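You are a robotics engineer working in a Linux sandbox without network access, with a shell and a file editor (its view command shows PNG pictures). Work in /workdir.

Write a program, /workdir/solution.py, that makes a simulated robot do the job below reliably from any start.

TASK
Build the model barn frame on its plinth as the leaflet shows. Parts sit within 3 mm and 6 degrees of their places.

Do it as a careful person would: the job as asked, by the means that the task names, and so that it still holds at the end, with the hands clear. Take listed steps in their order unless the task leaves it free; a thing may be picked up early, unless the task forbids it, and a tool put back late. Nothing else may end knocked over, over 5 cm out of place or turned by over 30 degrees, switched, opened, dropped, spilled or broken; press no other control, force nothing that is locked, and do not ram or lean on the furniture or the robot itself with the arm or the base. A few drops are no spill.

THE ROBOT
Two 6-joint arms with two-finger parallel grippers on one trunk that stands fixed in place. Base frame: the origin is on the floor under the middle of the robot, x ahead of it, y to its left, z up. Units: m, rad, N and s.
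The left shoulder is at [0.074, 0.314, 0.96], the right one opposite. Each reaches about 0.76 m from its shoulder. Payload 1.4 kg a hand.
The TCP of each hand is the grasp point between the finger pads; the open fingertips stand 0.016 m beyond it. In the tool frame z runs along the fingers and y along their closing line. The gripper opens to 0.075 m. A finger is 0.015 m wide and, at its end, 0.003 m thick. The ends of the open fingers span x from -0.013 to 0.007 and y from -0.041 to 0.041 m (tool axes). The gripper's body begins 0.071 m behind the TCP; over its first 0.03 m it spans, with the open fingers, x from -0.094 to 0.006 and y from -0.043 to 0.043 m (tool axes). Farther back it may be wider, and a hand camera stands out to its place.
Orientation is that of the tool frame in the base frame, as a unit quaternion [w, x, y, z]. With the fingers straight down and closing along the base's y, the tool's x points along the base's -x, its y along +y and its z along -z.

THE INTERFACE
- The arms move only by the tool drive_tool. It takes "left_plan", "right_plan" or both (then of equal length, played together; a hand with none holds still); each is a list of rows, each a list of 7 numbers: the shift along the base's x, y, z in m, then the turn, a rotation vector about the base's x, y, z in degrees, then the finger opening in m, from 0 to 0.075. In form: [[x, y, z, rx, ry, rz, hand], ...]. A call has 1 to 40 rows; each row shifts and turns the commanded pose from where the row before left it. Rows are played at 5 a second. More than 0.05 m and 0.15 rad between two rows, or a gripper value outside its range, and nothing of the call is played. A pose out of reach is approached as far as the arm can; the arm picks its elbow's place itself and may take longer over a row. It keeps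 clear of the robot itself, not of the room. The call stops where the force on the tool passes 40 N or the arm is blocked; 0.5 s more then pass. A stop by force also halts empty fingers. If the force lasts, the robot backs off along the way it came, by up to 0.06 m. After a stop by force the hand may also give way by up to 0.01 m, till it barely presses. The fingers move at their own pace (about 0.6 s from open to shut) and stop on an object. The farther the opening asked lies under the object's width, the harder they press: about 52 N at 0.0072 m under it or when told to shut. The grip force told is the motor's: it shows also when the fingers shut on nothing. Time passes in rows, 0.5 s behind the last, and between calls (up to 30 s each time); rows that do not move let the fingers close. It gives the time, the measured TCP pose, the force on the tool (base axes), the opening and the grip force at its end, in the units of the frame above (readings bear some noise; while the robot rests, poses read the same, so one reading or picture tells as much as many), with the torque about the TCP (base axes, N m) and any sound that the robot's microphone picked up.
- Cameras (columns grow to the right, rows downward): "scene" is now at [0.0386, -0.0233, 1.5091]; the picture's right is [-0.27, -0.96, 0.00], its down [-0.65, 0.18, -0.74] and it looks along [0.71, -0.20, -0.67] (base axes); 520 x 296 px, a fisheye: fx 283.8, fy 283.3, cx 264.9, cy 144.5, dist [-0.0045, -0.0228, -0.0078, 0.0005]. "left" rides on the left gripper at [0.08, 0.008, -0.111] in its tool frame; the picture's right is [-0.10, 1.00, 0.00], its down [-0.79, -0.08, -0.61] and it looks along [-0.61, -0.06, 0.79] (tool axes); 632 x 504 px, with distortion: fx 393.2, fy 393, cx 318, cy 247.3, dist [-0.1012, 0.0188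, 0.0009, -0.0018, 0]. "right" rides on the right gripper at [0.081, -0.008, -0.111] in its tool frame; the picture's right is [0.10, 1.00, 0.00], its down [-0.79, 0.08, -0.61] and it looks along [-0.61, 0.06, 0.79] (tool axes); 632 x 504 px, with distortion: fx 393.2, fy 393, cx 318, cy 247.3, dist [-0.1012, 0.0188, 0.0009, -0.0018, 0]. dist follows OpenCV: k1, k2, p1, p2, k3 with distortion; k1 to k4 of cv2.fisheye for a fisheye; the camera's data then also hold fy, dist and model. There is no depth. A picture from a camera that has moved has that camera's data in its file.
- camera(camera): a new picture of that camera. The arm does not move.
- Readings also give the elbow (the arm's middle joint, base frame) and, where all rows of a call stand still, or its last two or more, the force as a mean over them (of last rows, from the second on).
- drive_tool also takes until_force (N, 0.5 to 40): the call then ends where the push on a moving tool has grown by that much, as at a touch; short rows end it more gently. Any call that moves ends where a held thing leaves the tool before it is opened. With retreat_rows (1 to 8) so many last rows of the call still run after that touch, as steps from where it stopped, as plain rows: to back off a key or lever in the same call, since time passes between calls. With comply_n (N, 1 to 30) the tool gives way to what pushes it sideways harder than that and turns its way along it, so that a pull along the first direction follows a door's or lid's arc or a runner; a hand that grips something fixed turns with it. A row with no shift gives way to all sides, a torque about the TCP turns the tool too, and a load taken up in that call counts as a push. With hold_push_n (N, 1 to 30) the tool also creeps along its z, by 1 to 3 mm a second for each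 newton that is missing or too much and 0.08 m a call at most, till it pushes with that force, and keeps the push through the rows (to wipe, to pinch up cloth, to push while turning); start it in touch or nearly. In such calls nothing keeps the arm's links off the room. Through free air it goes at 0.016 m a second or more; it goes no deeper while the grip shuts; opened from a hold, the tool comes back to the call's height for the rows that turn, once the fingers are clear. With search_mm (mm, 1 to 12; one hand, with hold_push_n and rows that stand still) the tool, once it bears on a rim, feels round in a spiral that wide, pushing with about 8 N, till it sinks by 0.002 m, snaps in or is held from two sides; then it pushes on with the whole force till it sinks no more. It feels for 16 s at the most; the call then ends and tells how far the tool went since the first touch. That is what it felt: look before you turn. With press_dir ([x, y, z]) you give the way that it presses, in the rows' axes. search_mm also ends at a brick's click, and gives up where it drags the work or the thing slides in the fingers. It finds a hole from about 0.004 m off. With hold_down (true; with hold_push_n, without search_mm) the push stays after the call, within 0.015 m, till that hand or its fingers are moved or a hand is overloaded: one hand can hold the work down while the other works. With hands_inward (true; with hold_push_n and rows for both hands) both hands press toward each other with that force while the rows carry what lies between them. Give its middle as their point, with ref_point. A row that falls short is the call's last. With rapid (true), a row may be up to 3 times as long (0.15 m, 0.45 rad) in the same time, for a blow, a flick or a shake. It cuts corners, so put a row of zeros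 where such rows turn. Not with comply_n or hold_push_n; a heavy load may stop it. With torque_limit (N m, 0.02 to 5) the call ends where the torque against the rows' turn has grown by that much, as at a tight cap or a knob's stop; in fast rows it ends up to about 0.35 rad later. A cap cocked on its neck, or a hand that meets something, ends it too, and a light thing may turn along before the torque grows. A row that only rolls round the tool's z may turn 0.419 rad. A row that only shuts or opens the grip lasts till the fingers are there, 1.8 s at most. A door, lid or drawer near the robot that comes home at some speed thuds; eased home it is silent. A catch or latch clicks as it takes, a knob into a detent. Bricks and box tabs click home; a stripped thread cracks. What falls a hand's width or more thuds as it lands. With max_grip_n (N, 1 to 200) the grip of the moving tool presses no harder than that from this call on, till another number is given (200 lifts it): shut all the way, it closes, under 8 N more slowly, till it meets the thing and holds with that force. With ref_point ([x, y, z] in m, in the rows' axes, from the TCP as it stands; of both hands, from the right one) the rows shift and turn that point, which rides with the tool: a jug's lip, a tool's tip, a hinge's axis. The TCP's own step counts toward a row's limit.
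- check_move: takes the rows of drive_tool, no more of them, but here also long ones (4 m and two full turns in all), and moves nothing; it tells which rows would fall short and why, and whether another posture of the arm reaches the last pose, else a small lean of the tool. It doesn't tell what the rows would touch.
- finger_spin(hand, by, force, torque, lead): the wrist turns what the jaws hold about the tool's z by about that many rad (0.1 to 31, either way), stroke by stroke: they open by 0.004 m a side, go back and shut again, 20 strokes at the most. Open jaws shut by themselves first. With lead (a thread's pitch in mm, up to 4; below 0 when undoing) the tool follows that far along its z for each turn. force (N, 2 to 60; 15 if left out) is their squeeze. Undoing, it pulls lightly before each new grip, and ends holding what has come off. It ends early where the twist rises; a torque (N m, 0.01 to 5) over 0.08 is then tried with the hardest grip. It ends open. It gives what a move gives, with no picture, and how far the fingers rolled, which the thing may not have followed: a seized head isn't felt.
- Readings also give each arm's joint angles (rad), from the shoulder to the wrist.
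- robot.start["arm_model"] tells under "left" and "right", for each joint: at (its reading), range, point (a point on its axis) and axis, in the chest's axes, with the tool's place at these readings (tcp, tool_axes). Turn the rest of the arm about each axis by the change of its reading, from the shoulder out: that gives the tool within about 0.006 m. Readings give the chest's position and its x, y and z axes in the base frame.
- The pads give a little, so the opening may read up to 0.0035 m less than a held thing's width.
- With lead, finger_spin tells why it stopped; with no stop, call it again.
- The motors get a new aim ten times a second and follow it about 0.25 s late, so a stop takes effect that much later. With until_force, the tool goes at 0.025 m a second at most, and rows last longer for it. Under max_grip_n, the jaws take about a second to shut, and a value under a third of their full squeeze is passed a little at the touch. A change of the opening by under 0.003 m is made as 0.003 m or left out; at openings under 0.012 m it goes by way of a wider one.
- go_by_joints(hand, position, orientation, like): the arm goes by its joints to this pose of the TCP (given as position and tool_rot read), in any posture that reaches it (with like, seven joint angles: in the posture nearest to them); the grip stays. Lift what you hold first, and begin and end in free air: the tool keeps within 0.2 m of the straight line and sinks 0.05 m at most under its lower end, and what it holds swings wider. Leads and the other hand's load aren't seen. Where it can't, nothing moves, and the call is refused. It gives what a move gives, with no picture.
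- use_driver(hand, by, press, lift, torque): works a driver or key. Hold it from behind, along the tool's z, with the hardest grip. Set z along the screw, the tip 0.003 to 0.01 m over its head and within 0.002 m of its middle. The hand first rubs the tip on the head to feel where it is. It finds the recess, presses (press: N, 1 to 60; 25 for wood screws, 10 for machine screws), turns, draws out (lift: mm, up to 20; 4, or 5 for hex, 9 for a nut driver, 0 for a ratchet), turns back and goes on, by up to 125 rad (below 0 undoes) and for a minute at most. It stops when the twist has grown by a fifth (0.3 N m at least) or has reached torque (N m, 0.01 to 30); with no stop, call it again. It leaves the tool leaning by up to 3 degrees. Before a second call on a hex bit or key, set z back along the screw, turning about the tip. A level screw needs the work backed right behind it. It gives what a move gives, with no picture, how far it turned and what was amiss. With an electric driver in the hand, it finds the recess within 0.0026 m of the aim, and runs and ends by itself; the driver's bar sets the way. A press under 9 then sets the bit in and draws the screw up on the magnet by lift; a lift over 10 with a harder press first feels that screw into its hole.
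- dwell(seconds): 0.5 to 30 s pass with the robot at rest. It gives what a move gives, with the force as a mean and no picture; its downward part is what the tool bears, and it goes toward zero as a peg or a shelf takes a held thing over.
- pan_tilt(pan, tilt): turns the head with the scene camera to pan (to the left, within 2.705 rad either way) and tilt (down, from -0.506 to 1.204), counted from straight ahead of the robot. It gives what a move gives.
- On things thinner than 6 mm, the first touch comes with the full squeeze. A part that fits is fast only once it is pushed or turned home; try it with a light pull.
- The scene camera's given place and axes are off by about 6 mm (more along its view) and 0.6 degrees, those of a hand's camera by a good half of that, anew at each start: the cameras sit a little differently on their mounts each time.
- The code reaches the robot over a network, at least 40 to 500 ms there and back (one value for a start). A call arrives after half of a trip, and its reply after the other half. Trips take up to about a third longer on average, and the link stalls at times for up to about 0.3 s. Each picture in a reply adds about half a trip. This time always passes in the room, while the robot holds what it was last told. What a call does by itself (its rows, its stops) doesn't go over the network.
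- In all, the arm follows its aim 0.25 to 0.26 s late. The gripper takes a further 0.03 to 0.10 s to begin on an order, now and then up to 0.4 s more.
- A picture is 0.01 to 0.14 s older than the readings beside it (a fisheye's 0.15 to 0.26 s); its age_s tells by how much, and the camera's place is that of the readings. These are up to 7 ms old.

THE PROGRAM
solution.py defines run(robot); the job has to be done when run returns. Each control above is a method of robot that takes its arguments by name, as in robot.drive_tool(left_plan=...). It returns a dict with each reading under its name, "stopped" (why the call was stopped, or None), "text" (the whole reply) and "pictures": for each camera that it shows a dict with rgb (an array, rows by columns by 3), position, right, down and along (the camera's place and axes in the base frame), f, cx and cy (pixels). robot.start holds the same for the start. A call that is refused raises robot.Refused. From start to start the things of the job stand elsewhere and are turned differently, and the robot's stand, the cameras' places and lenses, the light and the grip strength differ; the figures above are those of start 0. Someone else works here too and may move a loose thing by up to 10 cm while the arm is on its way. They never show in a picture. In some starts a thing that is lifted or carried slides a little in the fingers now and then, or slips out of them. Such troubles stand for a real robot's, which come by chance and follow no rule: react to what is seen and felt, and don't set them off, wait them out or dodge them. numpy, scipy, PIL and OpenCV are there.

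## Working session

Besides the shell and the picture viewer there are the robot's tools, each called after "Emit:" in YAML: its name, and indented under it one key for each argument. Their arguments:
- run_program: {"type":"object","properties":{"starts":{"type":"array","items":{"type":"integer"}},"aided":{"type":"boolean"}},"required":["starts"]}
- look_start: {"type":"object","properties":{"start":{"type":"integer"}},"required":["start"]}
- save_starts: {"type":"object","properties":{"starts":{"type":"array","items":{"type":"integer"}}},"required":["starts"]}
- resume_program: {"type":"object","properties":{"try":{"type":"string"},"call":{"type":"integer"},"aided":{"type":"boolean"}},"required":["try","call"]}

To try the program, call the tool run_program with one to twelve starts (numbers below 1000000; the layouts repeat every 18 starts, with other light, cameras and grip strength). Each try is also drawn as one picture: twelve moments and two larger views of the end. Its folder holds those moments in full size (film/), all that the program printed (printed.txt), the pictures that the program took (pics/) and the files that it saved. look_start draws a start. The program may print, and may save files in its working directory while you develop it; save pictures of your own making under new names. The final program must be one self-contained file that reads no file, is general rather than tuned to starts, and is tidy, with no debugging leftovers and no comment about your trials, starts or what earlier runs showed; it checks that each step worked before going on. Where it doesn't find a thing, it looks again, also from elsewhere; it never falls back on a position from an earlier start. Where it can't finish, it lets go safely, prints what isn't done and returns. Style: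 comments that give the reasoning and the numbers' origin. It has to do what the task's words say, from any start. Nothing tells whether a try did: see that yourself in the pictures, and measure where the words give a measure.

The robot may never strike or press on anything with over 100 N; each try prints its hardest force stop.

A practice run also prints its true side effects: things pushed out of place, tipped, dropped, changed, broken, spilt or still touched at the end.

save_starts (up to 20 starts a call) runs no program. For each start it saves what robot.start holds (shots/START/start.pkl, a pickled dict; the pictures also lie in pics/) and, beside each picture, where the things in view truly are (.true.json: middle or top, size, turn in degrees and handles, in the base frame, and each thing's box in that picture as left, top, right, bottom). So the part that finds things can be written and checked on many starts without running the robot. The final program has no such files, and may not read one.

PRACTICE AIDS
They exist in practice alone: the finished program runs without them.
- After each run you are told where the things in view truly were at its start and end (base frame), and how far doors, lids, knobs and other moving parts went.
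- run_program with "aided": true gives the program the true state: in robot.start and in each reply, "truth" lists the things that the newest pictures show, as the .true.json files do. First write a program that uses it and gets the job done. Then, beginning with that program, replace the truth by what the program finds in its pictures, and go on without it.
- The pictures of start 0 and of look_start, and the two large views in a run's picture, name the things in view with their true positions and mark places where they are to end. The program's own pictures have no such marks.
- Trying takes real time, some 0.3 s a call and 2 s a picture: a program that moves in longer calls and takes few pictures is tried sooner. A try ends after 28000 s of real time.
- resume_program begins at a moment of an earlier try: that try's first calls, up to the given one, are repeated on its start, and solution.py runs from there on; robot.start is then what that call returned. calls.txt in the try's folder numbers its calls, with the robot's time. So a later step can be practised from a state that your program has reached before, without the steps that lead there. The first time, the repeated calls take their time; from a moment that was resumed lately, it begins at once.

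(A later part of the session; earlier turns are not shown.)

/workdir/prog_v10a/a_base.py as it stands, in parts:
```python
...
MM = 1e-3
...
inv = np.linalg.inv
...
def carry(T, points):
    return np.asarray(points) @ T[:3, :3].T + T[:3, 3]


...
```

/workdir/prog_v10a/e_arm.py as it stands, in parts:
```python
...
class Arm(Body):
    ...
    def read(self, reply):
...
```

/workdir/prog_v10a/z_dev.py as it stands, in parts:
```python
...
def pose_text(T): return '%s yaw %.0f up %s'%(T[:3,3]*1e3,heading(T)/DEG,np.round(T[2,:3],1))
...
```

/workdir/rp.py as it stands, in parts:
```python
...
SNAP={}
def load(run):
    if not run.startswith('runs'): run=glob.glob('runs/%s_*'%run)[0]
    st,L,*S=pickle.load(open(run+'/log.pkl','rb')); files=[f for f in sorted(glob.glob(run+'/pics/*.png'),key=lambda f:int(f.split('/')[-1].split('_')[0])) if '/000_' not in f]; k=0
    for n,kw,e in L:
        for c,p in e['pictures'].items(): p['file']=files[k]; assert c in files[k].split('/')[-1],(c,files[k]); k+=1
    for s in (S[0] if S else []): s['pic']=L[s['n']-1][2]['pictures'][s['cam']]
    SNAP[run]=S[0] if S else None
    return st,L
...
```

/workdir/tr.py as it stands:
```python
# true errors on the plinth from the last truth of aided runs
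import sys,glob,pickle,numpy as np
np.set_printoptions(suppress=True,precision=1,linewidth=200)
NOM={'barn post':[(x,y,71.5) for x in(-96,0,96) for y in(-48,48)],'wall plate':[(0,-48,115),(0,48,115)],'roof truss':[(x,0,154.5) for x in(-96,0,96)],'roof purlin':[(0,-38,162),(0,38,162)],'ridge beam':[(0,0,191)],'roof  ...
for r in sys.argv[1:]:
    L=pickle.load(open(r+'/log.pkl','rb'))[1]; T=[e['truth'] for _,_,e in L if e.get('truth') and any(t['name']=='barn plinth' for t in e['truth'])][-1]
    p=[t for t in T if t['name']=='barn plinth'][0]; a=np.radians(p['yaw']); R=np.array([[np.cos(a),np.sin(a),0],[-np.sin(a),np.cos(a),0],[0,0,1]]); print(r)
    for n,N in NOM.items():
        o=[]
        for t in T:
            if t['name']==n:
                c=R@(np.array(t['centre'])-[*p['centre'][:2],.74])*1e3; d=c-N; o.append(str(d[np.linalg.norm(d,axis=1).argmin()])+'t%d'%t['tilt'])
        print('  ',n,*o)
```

```bash
cd /workdir; cat prog/b_shapes.py; python tr.py runs/029_start421
```

```text
# ---------------------------------------------------------------------------------------------------- shapes

ANY, MAT, STONE, BOARD, OAK, PINE, RED, BROWN, HOLE, WHITE, SLATE, FINGER, CASING, PAPER = range(14)


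class Shape:
    """A union of convex solids, each given as (corner points in mm, material), with points along its edges and a
    skin of points on its faces."""

    def __init__(self, solids, spacing=2 * MM):
        self.planes, self.balls, self.materials, points, tangents, facets = [], [], [], [], [], []
        self.corners = [np.asarray(corners, float) * MM for corners, _ in solids]
        for corners, (_, material) in zip(self.corners, solids):
            hull = ConvexHull(corners)
            faces = hull.equations
            self.planes.append(faces[np.unique(np.round(faces * [1e3, 1e3, 1e3, 1e5]) + 0.0, True, axis=0)[1]])
            middle = (corners.min(0) + corners.max(0)) / 2
            self.balls.append([*middle, norm(corners - middle, axis=1).max()])
            self.materials.append(material)
            facets += [(corners[triangle], face[:3], material) for triangle, face in zip(hull.simplices, faces)]
            for i, neighbours in enumerate(hull.neighbors):
                for j in neighbours:
                    if j > i and faces[i, :3] @ faces[j, :3] < 0.9999:
                        a, b = corners[np.intersect1d(hull.simplices[i], hull.simplices[j])]
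                        count = max(1, round(norm(b - a) / spacing))
                        points.append(a + np.outer((np.arange(count) + 0.5) / count, b - a))
                        tangents.append(np.tile(unit(b - a), (count, 1)))
        self.balls, points, tangents = np.array(self.balls), np.vstack(points), np.vstack(tangents)
        # Where two solids join flush there is no edge: a ring of probes round it lies half or all in one material.
        u = unit(np.cross(tangents, [0.3, 0.5, 0.8]))
        v = np.cross(tangents, u)
        ring = np.stack([self.material_at(points + 0.25 * MM * (np.cos(a) * u + np.sin(a) * v))
                         for a in np.arange(16) * np.pi / 8 + 0.1], 1)
        inside = (ring >= 0).sum(1)
        real = (inside % 8 > 0) | ((inside == 8) & ((ring == ring.max(1)[:, None]).sum(1) < 8))
        self.points, self.tangents = points[real], tangents[real]
        self.low, self.high = points.min(0), points.max(0)
        self.middle = (self.low + self.high) / 2
        # Only a beam's few cross edges tell where it lies lengthwise.
        length, width, height = self.high - self.low
        self.ends = (np.abs(self.tangents[:, X]) < 0.9) & (length > 8 * max(width, height))
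        self.radius = norm(points - self.middle, axis=1).max()
        self.outline = self.points[np.unique(np.round(self.points / (4 * MM)), True, axis=0)[1]]

        triangles, normals, materials = map(np.array, zip(*facets))
        areas = norm(np.cross(*(triangles[:, 1:] - triangles[:, :1]).swapaxes(0, 1)), axis=1) / 2
        k = RNG.choice(len(areas), 3000, p=areas / areas.sum())
        spots = np.einsum("ni,nij->nj", RNG.dirichlet([1, 1, 1], len(k)), triangles[k])
        # Rows of point, normal, material and area.
        self.skin = np.c_[spots, normals[k], materials[k], np.full(len(k), areas.sum() / len(k))]
        self.skin = self.skin[self.material_at(spots + 0.01 * MM * normals[k]) < 0]

    def material_at(self, points):
        found = np.full(len(points), -1)
        for planes, material in zip(self.planes, self.materials):
            found[(points @ planes[:, :3].T + planes[:, 3]).max(1) < 0] = material
        return found

    def distance(self, points, limit):
        """A lower bound of the distance from the nearest of the points (below 0: inside), capped at limit."""
        points = points[((points > self.low - limit) & (points < self.high + limit)).all(1)]
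        if len(points):
            apart = norm(np.clip(self.balls[:, :3], points.min(0), points.max(0)) - self.balls[:, :3], axis=1)
            for k in np.nonzero(apart < self.balls[:, 3] + limit)[0]:
                limit = min(limit, (points @ self.planes[k][:, :3].T + self.planes[k][:, 3]).max(1).min())
        return limit


def box(xs, ys, zs):
    return np.array(list(itertools.product(xs, ys, zs)), float)


def block(length, width, bottom, top, x=0, y=0):
    return box((x - length / 2, x + length / 2), (y - width / 2, y + width / 2), (bottom, top))


def prism(profile, width):
    return np.array([[x, y, z] for x, z in profile for y in (-width / 2, width / 2)], float)


def turned_part(profile, x=0):
    return np.array([[x + r * np.cos(a), r * np.sin(a), z] for r, z in profile for a in np.arange(12) * np.pi / 6])


def quarters(corners, which=range(4)):
    return [carry(turn(Z, k * np.pi / 2), corners) for k in which]


def hole(x, z):
    """A bore is modelled as the dark disc that it shows."""
    return turned_part([(3.4, z - 1), (3.4, z + 0.05)], x), HOLE


SOCKETS = [(x, y) for y in (-48, 48) for x in (-96, 0, 96)]
HOLDERS = [(x, y) for x in (-112, -64) for y in (-55, 0, 55)]
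RAILS = (0, 55, 110)
ROWS = [("purlin", 25), ("purlin", -15), ("ridge", -56), ("plate", 67), ("plate", 111)]


def plinth_shape():
    wall = [[r, s * r, z] for r, z in ((15, 14), (15, 30), (9.1, 30), (7.3, 26.8), (7.3, 14)) for s in (-1, 1)]
    return Shape([(block(240, 140, 0, 14), STONE)]
                 + [(w + [x, y, 0], STONE) for x, y in SOCKETS for w in quarters(wall)]
                 + [(block(66, 14, 14, 21.7, x, y), STONE) for x in (-48, 48) for y in (-48, 48)])


def rack_shape():
    wall = box((9, 13), (-13, 13), (8, 24))
    return Shape([(block(280, 180, 0, 8), BOARD)]
                 + [(w + [x, y, 0], OAK) for x, y in HOLDERS for w in quarters(wall)]
                 + [(block(4.6, 48, 8, 17, x + s), OAK) for x in RAILS for s in (-10.4, 10.4)])


def tray_shape():
    return Shape([(block(260, 260, 0, 8), BOARD)] + [(box((x - 5, x + 5), (-69, 124), (8, 17)), OAK) for x in (-55, 55)])


def leaflet_shape(margin=0):
    """An A3 sheet that leans back by 30 degrees on its stand."""
    return Shape([(prism([(-margin, 0), (152 - margin, 260), (170, 0)], 425 + 2 * margin), PAPER)], spacing=8 * MM)


def post_shape():
    return Shape([(np.vstack([block(14, 14, 1.5, 96), block(11, 11, 0, 2)]), OAK),
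                  (turned_part([(3, 96), (3, 112.5), (1.1, 115)]), PINE)])


def truss_shape():
    half = ([(0, 60), (12, 60), (31.2, 43.5), (32.7, 39.3), (32.7, 26.5), (0, 54.5)],      # upper rafter
            [(32.7, 34), (32.7, 26.5), (49.6, 12), (68, 12), (48, 29.1), (41.8, 34)],      # lower rafter, purlin seat
            [(43.3, 28), (48, 28), (48, 43), (45, 43), (43.3, 40)],                        # the purlin's stop
            [(6.3, 57), (12, 57), (12, 69), (8, 69), (6.3, 66)])                           # cheek of the ridge slot
    return Shape([(block(136, 14, 0, 12), OAK), (block(10, 14, 12, 56), OAK)]
                 + [(solid, OAK) for profile in half for solid in quarters(prism(profile, 14), (0, 2))])


def beam_solids(width, height, material):
    """A beam 232 mm long with a notch under its middle."""
    beside_notch = prism([(7.5, 4.5), (7.5, 2), (9, 0), (116, 0), (116, 4.5)], width)
    return [(solid, material) for solid in [block(232, width, 4, height)] + quarters(beside_notch, (0, 2))]


def lantern_shape():
    leg = prism([(6.4, 9), (6.4, 2.5), (7.9, 0), (13, 0), (13, 9)], 26)
    louvres = [s for z in (15.7, 19.7, 23.7, 27.7) for s in quarters(block(26.1, 16, z, z + 1.6), (0, 1))]
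    return Shape([(block(26, 26, 9, 33), WHITE), (np.vstack([block(30, 30, 33, 34.6), [0, 0, 49]]), SLATE),
                  (turned_part([(1, 0.5), (2.5, 3), (2.5, 9)]), OAK)]
                 + [(solid, WHITE) for solid in quarters(leg, (1, 3))] + [(solid, HOLE) for solid in louvres])


def finger_shape(sign, with_carriage):
    """The finger on the tool's +y or -y side, shut. Only the FINGER solids are exact enough to match edges."""
    cuts = [box((back, 5.3), (-0.5 + 0.054 * (16.2 - z), outer), (z,))
            for z, back, outer in ((16.2, -4.8, 3), (-10, -30.3, 7.5), (-47, -64.5, 23.1), (-60.5, -94, 25))]
    solids = [(np.vstack(cuts[k:k + 2]), material) for k, material in enumerate((FINGER, FINGER, CASING))]
    if with_carriage:
        solids.append((box((-50, 5), (-34.7, 25), (-75, -62)), CASING))
    return Shape([(corners * [1, sign, 1], material) for corners, material in solids])


def hand_shape():
    """The gripper's rail and body, the wrist motors and the camera's stalk, with a little to spare."""
    return Shape([(box((-75, -12), (-50, 50), (-80, -60)), CASING), (box((-94, 6), (-43, 43), (-105, -71)), CASING),
                  (box((-80, -8), (-36, 36), (-200, -105)), CASING), (box((-125, -80), (-33, 33), (-200, -135)), CASING),
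                  (box((-8, 70), (-14, 14), (-135, -116)), CASING)], spacing=5 * MM)


def forearm_shape():
    """In the elbow's frame. It touches a wall that comes within 45 mm of the joint at its end."""
    ball = 48 * unit(box(*[(-1, 0, 1)] * 3))
    return Shape([(np.vstack([ball, ball + [-60, 0, 245]]), CASING)], spacing=0.02)


def stand_shape():
    """The robot's own stand and shoulders, as large as check_move shows that it shuns them."""
    shoulders = [turned_part([(125, 880), (125, 980), (70, 1050)], 60) + [0, y, 0] for y in (-300, 300)]
    return Shape([(solid, CASING) for solid in [box((-200, 215), (-490, 490), (700, 895)), *shoulders]], spacing=0.03)


SHAPES = {"stand": stand_shape(), "plinth": plinth_shape(), "rack": rack_shape(), "tray": tray_shape(), "leaflet": leaflet_shape(),
          "post": post_shape(), "plate": Shape([(block(224, 14, 0, 10), PINE)] + [hole(x, z) for x in (-96, 0, 96) for z in (10, 0.9)]),
          "truss": truss_shape(), "purlin": Shape(beam_solids(10, 16, RED)),
          "ridge": Shape(beam_solids(12, 22, BROWN) + [hole(0, 22)]), "lantern": lantern_shape(),
          "hand": hand_shape(), "forearm": forearm_shape(), "camera": Shape([(block(30, 30, -30, 2), CASING)])}


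runs/029_start421
   barn post [-0.   0.3 -0.5]t0 [ 0.5  0.3 -0.5]t0 [ 0.6 -0.2 -0.5]t0 [ 0.  -0.3 -0.5]t0 [ 0.4  0.3 -0.5]t0 [ 0.5 -0.2 -0.5]t0
   wall plate [ 1.  -0.2 -0. ]t0 [-0.   0.3 -0. ]t0
   roof truss [ 0.5  0.1 -0.5]t0 [ 0.   0.  -0.5]t0 [ 0.5  0.  -0.5]t0
   roof purlin [ 465.8 -165.4  104. ]t46 [-1.   0.1  0. ]t0
   ridge beam [ 343.1  141.6 -163. ]t0
   roof lantern [ 454.2   78.9 -203.5]t87
```

```bash
cd /workdir; cat > z17.py <<'E'
exec(open('rp.py').read())
np.set_printoptions(suppress=True,precision=1,linewidth=220)
run_=sys.argv[1]; st,L=load(run_); S={s['n']:s for s in SNAP[run_]}
print(L[368][2]['truth'][0])
for n in map(int,sys.argv[2:]):
    s=S[n]; T=L[n-1][2]['truth']
    P=[t for k,t,_,_ in s['things'] if k=='plinth'][0]
    held=[t for k,t,par,_ in s['things'] if par=='hand' and k=='purlin'][0]
    e=inv(P)@held
    ends=carry(e,np.array([[-96,0,0],[0,0,0],[96,0,0]])*MM)*1e3
    out='%d est %s'%(n,' '.join(map(str,ends)))
    p=[t for t in T if t['name']=='barn plinth']
    if p: pl=p[0]
    a=np.radians(pl['yaw']); R=np.array([[np.cos(a),np.sin(a),0],[-np.sin(a),np.cos(a),0],[0,0,1]])
    for t in T:
        if t['name']=='roof purlin':
            c=R@(np.array(t['centre'])-[*pl['centre'][:2],.74])*1e3
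            out+='  | true %s yaw %.1f tilt %s'%(c,(t['yaw']-pl['yaw']+90)%180-90,t['tilt'])
    print(out)
    print('     trusses',[ (R@(np.array(t['centre'])-[*pl['centre'][:2],.74])*1e3).round(1).tolist() for t in T if t['name']=='roof truss'], 'plinth',np.array(pl['centre'])*1e3,pl['yaw'], 'est',pose_text(P), 'force',L[n-1][2].get('right_force'))
E
python z17.py runs/029_start421 360 363 366 369 371 373 377 380 383 385 387 391 394 396 398 405 407
```

```text
{'name': 'barn plinth', 'centre': [0.444, 0.022, 0.755], 'size': [0.24, 0.14, 0.03], 'yaw': -96.0, 'tilt': 0, 'foot_top_z': [0.74, 0.77]}
360 est [-96.2  36.6 169. ] [ -0.2  37.  168.5] [ 95.8  37.4 168.1]  | true [ -0.1 -37.2 173. ] yaw 0.0 tilt 2  | true [  1.   38.3 162. ] yaw 0.0 tilt 0
     trusses [[96.5, 0.1, 154.0], [0.9, 1.1, 154.0], [-95.5, 0.0, 154.0]] plinth [444.  22. 755.] -96.0 est [443.7  22.6 740.4] yaw 84 up [-0. -0.  1.] force None
363 est [-96.1  37.3 169.1] [ -0.1  37.  169.2] [ 95.9  36.6 169.3]  | true [ -0.1 -37.2 173. ] yaw 0.0 tilt 2  | true [  1.   38.3 162. ] yaw 0.0 tilt 0
     trusses [[96.5, 0.1, 154.0], [0.9, 1.1, 154.0], [-95.5, 0.0, 154.0]] plinth [444.  22. 755.] -96.0 est [443.7  22.6 740.4] yaw 84 up [-0. -0.  1.] force None
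366 est [-95.9  36.8 169.1] [  0.1  37.2 169.2] [ 96.1  37.6 169.3]  | true [ -1.  -38.3 173. ] yaw 0.0 tilt 2  | true [  1.   38.3 162. ] yaw 0.0 tilt 0
     trusses [[96.5, 0.1, 154.0], [0.9, 1.1, 154.0], [-95.5, 0.0, 154.0]] plinth [444.  22. 755.] -96.0 est [443.7  22.6 740.4] yaw 84 up [-0. -0.  1.] force None
369 est [-97.7  39.9 169.6] [ -1.7  39.4 169.1] [ 94.3  39.  168.6]  | true [  1.2 -40.1 173. ] yaw 0.0 tilt 1  | true [  1.   38.3 162. ] yaw 0.0 tilt 0
     trusses [[96.5, 0.1, 154.0], [0.9, 1.1, 154.0], [-95.5, 0.0, 154.0]] plinth [444.  22. 755.] -96.0 est [443.7  22.6 740.4] yaw 84 up [-0. -0.  1.] force None
371 est [-94.4  37.1 167.5] [  1.5  36.5 162. ] [ 97.3  35.9 156.5]  | true [ -2.1 -37.4 167. ] yaw 0.0 tilt 3  | true [ -0.2  40.2 162. ] yaw 0.0 tilt 0
     trusses [[95.3, 2.0, 155.0], [-1.3, 2.9, 155.0], [-95.6, 1.0, 154.0]] plinth [444.  22. 755.] -96.0 est [443.9  22.6 740.4] yaw 85 up [-0. -0.  1.] force None
373 est [-93.9  37.1 167.6] [  1.9  37.2 162. ] [ 97.7  37.3 156.4]  | true [ -2.2 -36.4 167. ] yaw 0.0 tilt 3  | true [ -0.3  41.2 162. ] yaw 0.0 tilt 0
     trusses [[94.2, 2.9, 155.0], [-1.3, 2.9, 155.0], [-96.7, 1.9, 155.0]] plinth [444.  22. 755.] -96.0 est [443.7  22.6 740.4] yaw 84 up [-0. -0.  1.] force None
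377 est [-95.3  36.4 181. ] [  0.4  36.2 172.9] [ 96.   36.1 164.9]  | true [ -1.1 -37.3 178. ] yaw 0.0 tilt 4  | true [  0.   38.2 162. ] yaw 0.0 tilt 0
     trusses [[96.5, 0.1, 154.0], [-0.1, 1.0, 154.0], [-95.5, 0.0, 154.0]] plinth [444.  22. 755.] -96.0 est [443.7  22.6 740.4] yaw 84 up [-0. -0.  1.] force None
380 est [-98.3  35.8 169.2] [ -2.3  36.5 168.8] [ 93.7  37.1 168.4]  | true [  0.9 -37.1 174. ] yaw 0.0 tilt 1  | true [  0.   38.2 162. ] yaw 0.0 tilt 0
     trusses [[96.5, 0.1, 154.0], [-0.1, 1.0, 154.0], [-95.5, 0.0, 154.0]] plinth [444.  22. 755.] -96.0 est [443.7  22.6 740.4] yaw 84 up [-0. -0.  1.] force None
383 est [-96.2  37.6 169.2] [ -0.2  37.3 169.7] [ 95.8  36.9 170.3]  | true [ -1.  -38.3 175. ] yaw 0.0 tilt 2  | true [  0.   38.2 162. ] yaw 0.0 tilt 0
     trusses [[96.5, 0.1, 154.0], [-0.1, 1.0, 154.0], [-95.5, 0.0, 154.0]] plinth [444.  22. 755.] -96.0 est [443.7  22.6 740.4] yaw 84 up [-0. -0.  1.] force None
385 est [-94.6  35.5 158.6] [  1.4  35.3 157. ] [ 97.4  35.  155.5]  | true [ -1.2 -36.3 162. ] yaw 0.0 tilt 1  | true [ -1.2  40.1 162. ] yaw 0.0 tilt 0
     trusses [[94.3, 1.9, 155.0], [-1.2, 1.9, 155.0], [-97.7, 1.8, 155.0]] plinth [444.  22. 755.] -96.0 est [442.3  23.8 740.4] yaw 85 up [0. 0. 1.] force None
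387 est [-95.6  35.4 158.3] [  0.4  35.7 156.8] [ 96.4  36.  155.3]  | true [ -3.4 -34.5 163. ] yaw 0.0 tilt 2  | true [ -3.4  41.9 162. ] yaw 0.0 tilt 0
     trusses [[93.1, 3.8, 155.0], [-3.4, 3.7, 155.0], [-98.9, 3.7, 155.0]] plinth [444.  22. 755.] -96.0 est [443.7  22.6 740.4] yaw 84 up [-0. -0.  1.] force None
391 est [-96.2  36.2 173.1] [ -0.3  36.9 169.6] [ 95.7  37.6 166.1]  | true [ -0.  -38.2 175. ] yaw 0.0 tilt 1  | true [  0.   38.2 162. ] yaw 0.0 tilt 0
     trusses [[96.5, 0.1, 154.0], [0.0, 0.0, 154.0], [-95.5, 0.0, 154.0]] plinth [444.  22. 755.] -96.0 est [443.7  22.6 740.4] yaw 84 up [-0. -0.  1.] force None
394 est [-95.9  37.3 170.2] [  0.1  37.5 170. ] [ 96.1  37.8 169.8]  | true [ -1.  -38.3 175. ] yaw 0.0 tilt 1  | true [  0.   38.2 162. ] yaw 0.0 tilt 0
     trusses [[96.5, 0.1, 154.0], [0.0, 0.0, 154.0], [-95.5, 0.0, 154.0]] plinth [444.  22. 755.] -96.0 est [443.7  22.6 740.4] yaw 84 up [-0. -0.  1.] force None
396 est [-93.1  34.7 166.8] [  2.7  35.2 160.5] [ 98.5  35.7 154.2]  | true [ -3.2 -36.5 167. ] yaw 0.0 tilt 3  | true [ -1.2  40.1 163. ] yaw 0.0 tilt 0
     trusses [[94.2, 2.9, 155.0], [-2.2, 1.8, 155.0], [-97.7, 1.8, 155.0]] plinth [444.  22. 755.] -96.0 est [443.7  22.6 740.4] yaw 84 up [-0. -0.  1.] force None
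398 est [-91.8  37.  161.8] [  4.1  35.8 158.9] [100.   34.6 155.9]  | true [ -5.6 -32.8 168. ] yaw -1.0 tilt 4  | true [ -3.6  43.9 163. ] yaw 0.0 tilt 0
     trusses [[91.8, 6.6, 155.0], [-3.6, 5.7, 155.0], [-100.1, 5.6, 155.0]] plinth [444.  22. 755.] -96.0 est [443.7  22.6 740.4] yaw 84 up [-0.  0.  1.] force None
405 est [-95.8  38.4 170.5] [  0.2  38.2 170.1] [ 96.2  38.  169.6]  | true [ -0.9 -39.3 176. ] yaw -1.0 tilt 1  | true [  0.   38.2 162. ] yaw 0.0 tilt 0
     trusses [[96.5, 0.1, 154.0], [0.0, 0.0, 154.0], [-95.5, 0.0, 154.0]] plinth [444.  22. 755.] -96.0 est [443.6  22.6 740.4] yaw 84 up [-0. -0.  1.] force None
407 est [-93.8  34.9 165.4] [  2.1  35.4 159.6] [ 97.9  35.9 153.8]  | true [ -2.2 -36.4 167. ] yaw -1.0 tilt 3  | true [ -1.3  41.1 162. ] yaw 0.0 tilt 0
     trusses [[95.2, 3.0, 155.0], [-1.3, 2.9, 155.0], [-96.8, 2.9, 155.0]] plinth [444.  22. 755.] -96.0 est [443.6  22.6 740.4] yaw 84 up [-0. -0.  1.] force None
```

```bash
cd /workdir; awk '$1>=335 && $1<=360' runs/029_start421/log.txt | cut -c1-200; python - <<'E'
import pickle
st,L,S=pickle.load(open('runs/029_start421/log.pkl','rb'))
for n in range(335,400):
    e=L[n-1][2]
    if L[n-1][0]=='camera':
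        print(n,[ (t['centre'],t['tilt'],t['foot_top_z']) for t in e['truth'] if t['name']=='roof purlin'][:2], e.get('right_grip_width'))
E
python ov.py runs/029_start421 -c 2 -z 200,150,450,504 366 369
```

```text
335 r  put   d[ 0.9 -0.3 -0.7] err[ 0.   0.8 14.3][0.1 0.  0. ] slip[-0.  0.  0.][-0. -0.  0.] purlin:127/0.82 low 
337 rP put   d[-0.2  0.7  0.9] err[ 0.1 -0.3 -0.5][0.2 0.1 0.1] roof[0.3 0.  0.1] slip[0.  0.1 0.1][-0.2  0.   0. ] purlin:127/0.85 low 
340 r  put   d[ 0.2 -0.1 -1.2] SET[-0.4 -0.1 -0.3][-0.  -0.1 -0. ] purlin:163/0.84 low 
342 r  inspe d[-0.5  1.2 -0.5] purlin@-0.9(15) low 
344 r  reach d[0.1 0.1 1.7] err[-3.4 -4.2 55.4][ 0.6  0.6 -0.5] purlin:134/0.87 low 
347 r  reach d[-0.3  0.2  0.1] err[ 0.9  2.2 17.7][ 0.3 -0.1 -0.2] purlin:144/0.81 low 
350 r  reach d[-0.4  1.  -0.5] err[-1.1 -0.3 15.8][ 0.4 -0.  -0.1] purlin:151/0.78 low 
352 r  reach d[ 0.3 -0.6  0.6] err[ 0.2 -1.8 -0.6][-0.1  0.1 -0.3] purlin:148/0.74 low 
355 r  pick  d[-0.3  0.9  0.4] slip[-1.9 -0.6 -3.7][-1.2  1.7  0.5] purlin:120/0.74 low 
357 r  put   d[ 1.7 -0.9 -0.7] err[ 0.2  1.3 44.1][-0.3 -0.3  0.5] slip[ 0.2 -0.  -0. ][ 0. -0. -0.] purlin:118/0.65 low 
360 r  put   d[ 0.7 -0.6 -0.5] err[ 0.8 -0.1 14.5][-0.3 -0.2  0.2] slip[ 0. -0.  0.][ 0.1  0.  -0. ] purlin:117/0.64 low 
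335 [([0.548, -0.253, 0.765], 0, [0.757, 0.773]), ([0.482, 0.018, 0.917], 1, [0.908, 0.925])] None
337 [([0.548, -0.253, 0.765], 0, [0.757, 0.773]), ([0.482, 0.017, 0.902], 1, [0.894, 0.91])] None
340 [([0.548, -0.253, 0.765], 0, [0.757, 0.773]), ([0.482, 0.017, 0.902], 0, [0.894, 0.91])] None
342 [([0.548, -0.253, 0.765], 0, [0.757, 0.773]), ([0.482, 0.017, 0.902], 0, [0.894, 0.91])] None
344 [([0.548, -0.253, 0.765], 0, [0.757, 0.773]), ([0.482, 0.017, 0.902], 0, [0.894, 0.91])] None
347 [([0.548, -0.253, 0.765], 0, [0.757, 0.773]), ([0.482, 0.017, 0.902], 0, [0.894, 0.91])] None
350 [([0.548, -0.253, 0.765], 0, [0.757, 0.773]), ([0.482, 0.017, 0.902], 0, [0.894, 0.91])] None
352 [([0.548, -0.253, 0.765], 0, [0.757, 0.773]), ([0.482, 0.017, 0.902], 0, [0.894, 0.91])] None
355 [([0.546, -0.255, 0.798], 1, [0.789, 0.806]), ([0.482, 0.017, 0.902], 0, [0.894, 0.91])] None
357 [([0.406, 0.027, 0.942], 2, [0.931, 0.953]), ([0.482, 0.017, 0.902], 0, [0.894, 0.91])] None
360 [([0.407, 0.026, 0.913], 2, [0.902, 0.924]), ([0.482, 0.017, 0.902], 0, [0.894, 0.91])] None
363 [([0.407, 0.026, 0.913], 2, [0.902, 0.925]), ([0.482, 0.017, 0.902], 0, [0.894, 0.91])] None
366 [([0.406, 0.027, 0.913], 2, [0.902, 0.925]), ([0.482, 0.017, 0.902], 0, [0.894, 0.91])] None
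369 [([0.404, 0.025, 0.913], 1, [0.902, 0.924]), ([0.482, 0.017, 0.902], 0, [0.894, 0.91])] None
371 [([0.407, 0.028, 0.907], 3, [0.894, 0.92]), ([0.484, 0.018, 0.902], 0, [0.894, 0.911])] None
373 [([0.408, 0.028, 0.907], 3, [0.894, 0.92]), ([0.485, 0.018, 0.902], 0, [0.894, 0.911])] None
377 [([0.407, 0.027, 0.918], 4, [0.902, 0.933]), ([0.482, 0.018, 0.902], 0, [0.894, 0.91])] None
380 [([0.407, 0.025, 0.914], 1, [0.904, 0.924]), ([0.482, 0.018, 0.902], 0, [0.894, 0.91])] None
383 [([0.406, 0.027, 0.915], 2, [0.904, 0.926]), ([0.482, 0.018, 0.902], 0, [0.894, 0.91])] None
385 [([0.408, 0.027, 0.902], 1, [0.894, 0.91]), ([0.484, 0.019, 0.902], 0, [0.894, 0.91])] None
387 [([0.41, 0.029, 0.903], 2, [0.894, 0.911]), ([0.486, 0.021, 0.902], 0, [0.894, 0.91])] None
391 [([0.406, 0.026, 0.915], 1, [0.905, 0.925]), ([0.482, 0.018, 0.902], 0, [0.894, 0.91])] None
394 [([0.406, 0.027, 0.915], 1, [0.905, 0.925]), ([0.482, 0.018, 0.902], 0, [0.894, 0.91])] None
396 [([0.408, 0.029, 0.907], 3, [0.893, 0.921]), ([0.484, 0.019, 0.903], 0, [0.895, 0.911])] None
398 [([0.412, 0.031, 0.908], 4, [0.894, 0.921]), ([0.488, 0.021, 0.903], 0, [0.895, 0.911])] None
```

View /workdir/tmp/a.png

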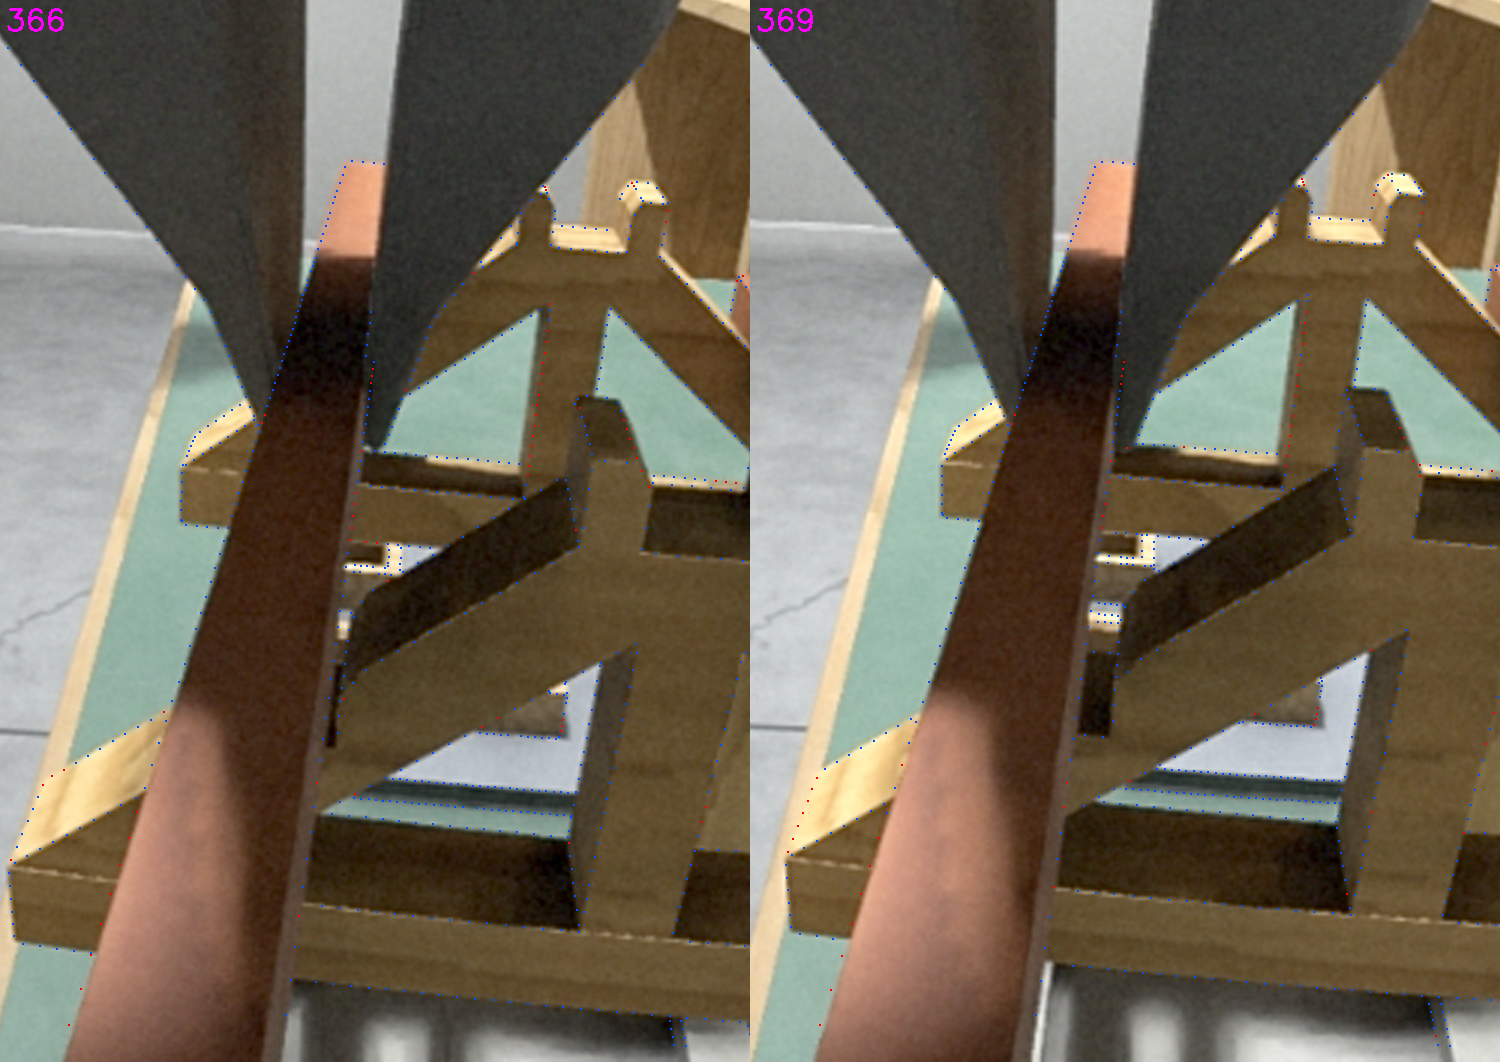

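```bash
cd /workdir; cat prog/d_world.py; sed -n '/^class Edges/,$p' prog/c_view.py; python ov.py runs/029_start421 -c 3 -z 180,150,450,504 352 355 357
```

```text
# ------------------------------------------------------------------------------------------------- estimation

def spread(mm, degrees):
    """Standard deviations of a pose: along three axes, then about them."""
    return np.r_[np.broadcast_to(mm, 3) * MM, np.broadcast_to(degrees, 3) * DEG]


# How a body fits a picture: its edge points and the share of them found, the same for a beam's ends alone, and the
# verdict from both.
Fit = collections.namedtuple("Fit", "count sides ends share")


class Body:
    """A thing whose pose is kept relative to its parent, so that it follows when the parent is found elsewhere."""

    def __init__(self, world, kind, parent, T, sigma, shape=None):
        self.world, self.kind, self.shape = world, kind, shape or SHAPES.get(kind)
        self.states = world.add(self, len(sigma))
        # A camera's colour cast; the pictures in a row that missed a thing; whether it has to be searched for; and
        # the evidence that it is not turned into a pose that only looks alike.
        self.cast, self.misses, self.lost, self.votes, self.fit = np.zeros(3), 0, False, 0, Fit(0, 0, 0, 0)
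        self.attach(parent, T, sigma)

    def attach(self, parent, T, sigma, about=None):
        """Forget the pose and start afresh."""
        self.parent, self.T, P = parent, T, self.world.P
        P[self.states], P[:, self.states] = 0, 0
        self.loosen(sigma, about)

    def loosen(self, sigma, about=None):
        """Add doubt, along and about the axes of a frame in the parent; by default the parent's, moved to the body."""
        root = np.diag(sigma) if about is None else adjoint(shift(*-self.T[:3, 3]) @ about) * sigma
        self.world.P[self.states, self.states] += root @ root.T

    def pose(self):
        return self.T if self.parent is None else self.parent.pose() @ self.T

    def middle(self):
        return carry(self.pose(), self.shape.middle)

    def within(self, other):
        return self is other or (self.parent is not None and self.parent.within(other))

    def lever(self):
        """The body's small motion about the base frame's origin, per state of the filter."""
        if self.parent is None:
            S, above = np.zeros((6, len(self.world.P))), np.eye(4)
        else:
            S, above = self.parent.lever(), self.parent.pose()
        S[:, self.states] = adjoint(above @ shift(*self.T[:3, 3]))
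        return S

    def correct(self, step):
        self.T = nudged(self.T, step)


class World:
    """All bodies, and the covariance of their errors."""

    def __init__(self):
        self.bodies, self.P = [], np.zeros((0, 0))

    def add(self, body, count):
        self.bodies.append(body)
        self.P = np.pad(self.P, (0, count))
        return slice(len(self.P) - count, len(self.P))

    def correct(self, step):
        for body in self.bodies:
            if step[body.states].any():
                body.correct(step[body.states])

    def save(self):
        return self.P.copy(), [dict(vars(body)) for body in self.bodies]

    def restore(self, saved):
        self.P = saved[0].copy()
        for body, state in zip(self.bodies, saved[1]):
            vars(body).update(state)

    def observe(self, view, bodies, scenery):
        """Fit the bodies to a picture. Returns a Fit for each."""
        moved, edges = np.zeros(len(self.P)), Edges(view, bodies, scenery)

        def move_to(step):
            self.correct(step - moved)
            moved[:] = step

        def narrowed(P, information):
            P = np.linalg.solve(np.eye(len(P)) + P @ information, P)
            return (P + P.T) / 2

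        # First a wide search for each family of bodies that may lie more than a pixel off, the largest first:
        # what it tells about the camera narrows the search for the next.
        rough = self.P
        families = [(body, np.array([b.within(body) for b in bodies])) for body in self.bodies if body.kind != "table"]
        for body, members in sorted(families, key=lambda family: -family[1][edges.owner].sum()):
            chosen = RNG.permutation(np.repeat(np.arange(len(edges.owner)), members[edges.owner] * (1 + 6 * edges.ends)))[:300]
            if len(chosen) < 25:
                continue
            S, flow = body.lever() - view.camera.lever(), view.flow(edges.points()[chosen])
            rows = np.einsum("ni,nij->nj", edges.normal[chosen], flow)
            H = rows.T @ rows / len(rows)
            if np.trace(H @ S @ rough @ S.T) > 1.2 ** 2:
                motion, score = edges.search(chosen, flow, S @ rough @ S.T)
                if score > 0.3:
                    rough = narrowed(rough, 8 * S.T @ H @ S)
                    move_to(moved + rough @ (8 * S.T @ H @ motion))
                    if motion @ H @ motion > 3 ** 2:
                        edges = Edges(view, bodies, scenery)

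        # Then an iterated Kalman update on all edge points, each good to about a pixel, with outliers damped.
        for width in (2, 1.4, 1, 0.8):
            if width == 1.4:
                edges = Edges(view, bodies, scenery)
            found, weight = edges.measure(width)
            rows = np.einsum("ni,nij->nj", edges.normal, view.flow(edges.points()))
            J, eye = np.zeros((len(rows), len(moved))), view.camera.lever()
            for k in np.unique(edges.owner):
                J[edges.owner == k] = rows[edges.owner == k] @ (bodies[k].lever() - eye)
            found, step = found + J @ moved, moved
            for _ in range(3):
                trust = weight / (1 + (1.5 * (found - J @ step) / width) ** 2)
                information = J.T @ (J * trust[:, None])
                step = narrowed(self.P, information) @ (J.T @ (trust * found))
            move_to(step)
        self.P = narrowed(self.P, information)
        weight, fits = edges.measure(0.8)[1], {}
        for k, body in enumerate(bodies):
            own, ends = weight[edges.owner == k], weight[(edges.owner == k) & edges.ends]
            # Ends that are where they should be score 0.5 or more, others under 0.2. A held beam shows only one.
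            sides, telling = own.sum() / max(len(own), 1), len(ends) >= (3 if body.parent.kind == "hand" else 6)
            fits[body] = Fit(len(own), sides, len(ends), min(sides, ends.mean() + 0.15) if telling else sides)
        return fits


class Edges:
    """The points on the edges of some bodies that a view should show, and what lies on either side of each."""

    def __init__(self, view, bodies, scenery=()):
        self.view, self.bodies = view, bodies
        scene = [(body.shape, body.pose()) for body in [*bodies, *scenery]]
        eye, own = view.camera.pose(), scene[:len(bodies)]
        owner = np.concatenate([np.full(len(shape.points), k) for k, (shape, _) in enumerate(own)])
        local, ends = np.vstack([shape.points for shape, _ in own]), np.concatenate([shape.ends for shape, _ in own])
        points = np.vstack([carry(T, shape.points) for shape, T in own])
        tangents = np.vstack([shape.tangents @ T[:3, :3].T for shape, T in own])
        uv, rays = view.pixels(points, eye), unit(points - eye[:3, 3])
        keep = view.holds(uv) & (rays @ eye[:3, 2] > 0.5) & (np.abs((rays * tangents).sum(1)) < 0.99)
        owner, local, ends, points, tangents, uv, rays = (a[keep] for a in (owner, local, ends, points, tangents, uv, rays))

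        # Two rays, half a pixel to either side, tell whether the edge is in sight and whether it makes a contrast.
        across, half, reach = unit(np.cross(rays, tangents)), 0.5 / view.focal[0], norm(points - eye[:3, 3], axis=1)
        hits = cast(scene, eye[:3, 3], np.vstack([rays + half * across, rays - half * across]))
        depth, seen, material, normal = (a.reshape(2, len(rays), *a.shape[1:]) for a in hits)
        slack = 0.4 * MM + 4 * half * reach
        in_sight = (depth.min(0) > reach - slack) & ((np.abs(depth - reach) < slack) & (seen == owner)).any(0)
        crease = (normal[0] * normal[1]).sum(1) < 0.82
        step = np.abs(depth[0] - depth[1]) > 3 * MM + 2 * slack
        contrast = (material[0] != material[1]) | ((crease | step) & (material[0] != FINGER))
        along = unit(view.pixels(points + 1e-4 * tangents, eye) - uv)
        n = np.c_[along[:, 1], -along[:, 0]]
        n *= np.sign(((view.pixels(points + 1e-4 * across, eye) - uv) * n).sum(1))[:, None]

        # Points closer than 2.5 pixels would only repeat one another.
        keep = np.nonzero(in_sight & contrast & (material != CASING).all(0))[0]
        bearing = np.round(np.arctan2(n[keep, 1], n[keep, 0]) * 8 / np.pi).astype(int) % 8
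        first = np.unique(np.floor(uv[keep] / 2.5) @ [4, 4000] + bearing // 2, return_index=True)[1]
        keep, self.bearing = keep[first], bearing[first]
        self.owner, self.local, self.normal, self.ends = owner[keep], local[keep], n[keep], ends[keep]
        self.red_ends = self.ends & ((material[:, keep] == RED).sum(0) == 1)

    def points(self):
        poses = np.array([body.pose() for body in self.bodies])[self.owner]
        return np.einsum("nij,nj->ni", poses[:, :3, :3], self.local) + poses[:, :3, 3]

    def measure(self, spread):
        """How far along its normal each point's edge lies in the picture, and how credible that edge is."""
        uv, n = self.view.pixels(self.points()), self.normal
        steps = np.arange(-5, 5.01, 0.5)
        line = uv[:, None] + steps[:, None] * n[:, None]
        profile = sum(self.view.sample(self.view.image, line + side * n[:, None, ::-1] * [1, -1])
                      for side in (-1.2, 0, 1.2)) / 3
        ahead, behind = profile[:, 4:], profile[:, :-4]
        slope = norm(ahead - behind, axis=2)
        before, at, after = slope[:, :-2], slope[:, 1:-1], slope[:, 2:]
        peak = (at > before) & (at >= after)
        t = steps[3:-3] + peak * 0.25 * (before - after) / np.minimum(before - 2 * at + after, -1e-6)
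        power = (((ahead - behind) / ((ahead + behind) / 2 + 12)) ** 2).mean(2)[:, 1:-1]
        weight = peak * power / (power + 0.01) * np.exp(-0.5 * (t / spread) ** 2)
        weight[self.red_ends] *= 1 - self.view.sample(self.view.inside_red, line[self.red_ends, 3:-3])
        best = np.arange(len(t)), weight.argmax(1)
        return t[best], weight[best]

    def search(self, chosen, flow, covariance):
        """The small motion, drawn from the covariance, that lays the chosen points best onto the picture's edges."""
        view, uv, bearing = self.view, self.view.pixels(self.points()[chosen]), self.bearing[chosen]
        values, vectors = np.linalg.eigh(covariance)
        root = vectors * np.sqrt(np.maximum(values, 0))
        lever = (flow @ root).reshape(-1, 6)

        def score(z, reach):
            u, v = np.round(uv + (z @ lever.T).reshape(len(z), -1, 2)).clip(0, view.size - 1).astype(int).T
            return view.edge_map(reach)[bearing[:, None], v, u].mean(0) - 0.002 * (z * z).sum(1)

        values, vectors = np.linalg.eigh(lever.T @ lever / len(uv))
        gain = np.sqrt(np.maximum(values, 1e-9))
        z = RNG.normal(size=(int(np.clip(4 * np.prod(1 + gain / 3), 200, 6000)), 6))
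        z[0] = 0
        z = z[np.argsort(-score(z, 5))[:30]]
        for reach, pixels in ((5, 3), (5, 2), (2, 1.5), (2, 1), (2, 0.6), (2, 0.4)):
            trials = z[:, None] + (RNG.normal(size=(len(z), 24, 6)) * np.minimum(pixels / gain, 0.6)) @ vectors.T
            trials[:, 0] = z
            scores = score(trials.reshape(-1, 6), reach).reshape(len(z), -1)
            z = trials[np.arange(len(z)), scores.argmax(1)]
        return root @ z[scores.max(1).argmax()], scores.max()
```

View /workdir/tmp/a.png

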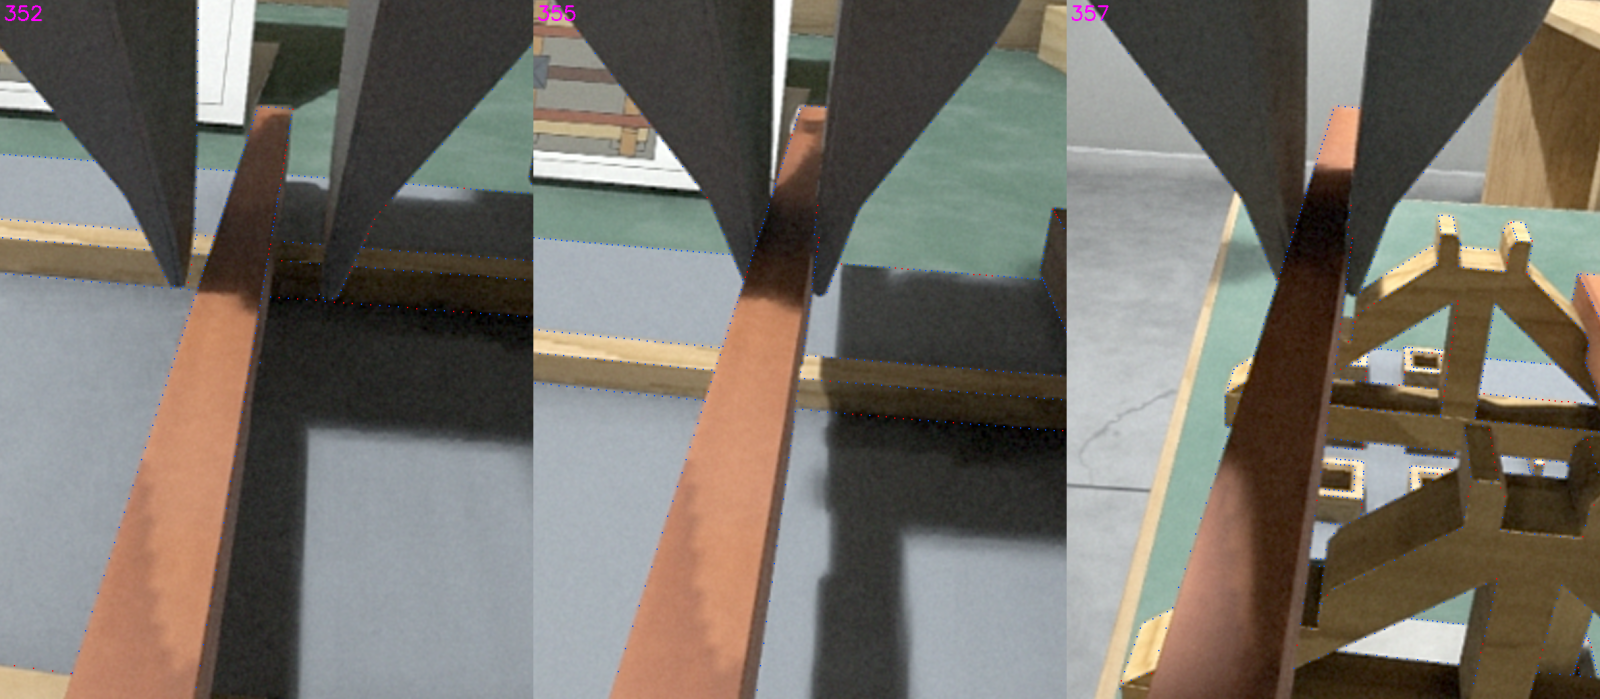

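```bash
cd /workdir; python ov.py runs/029_start421 -c 2 -z 200,380,330,504 352 355 357 360
```

```text
(no output)
```

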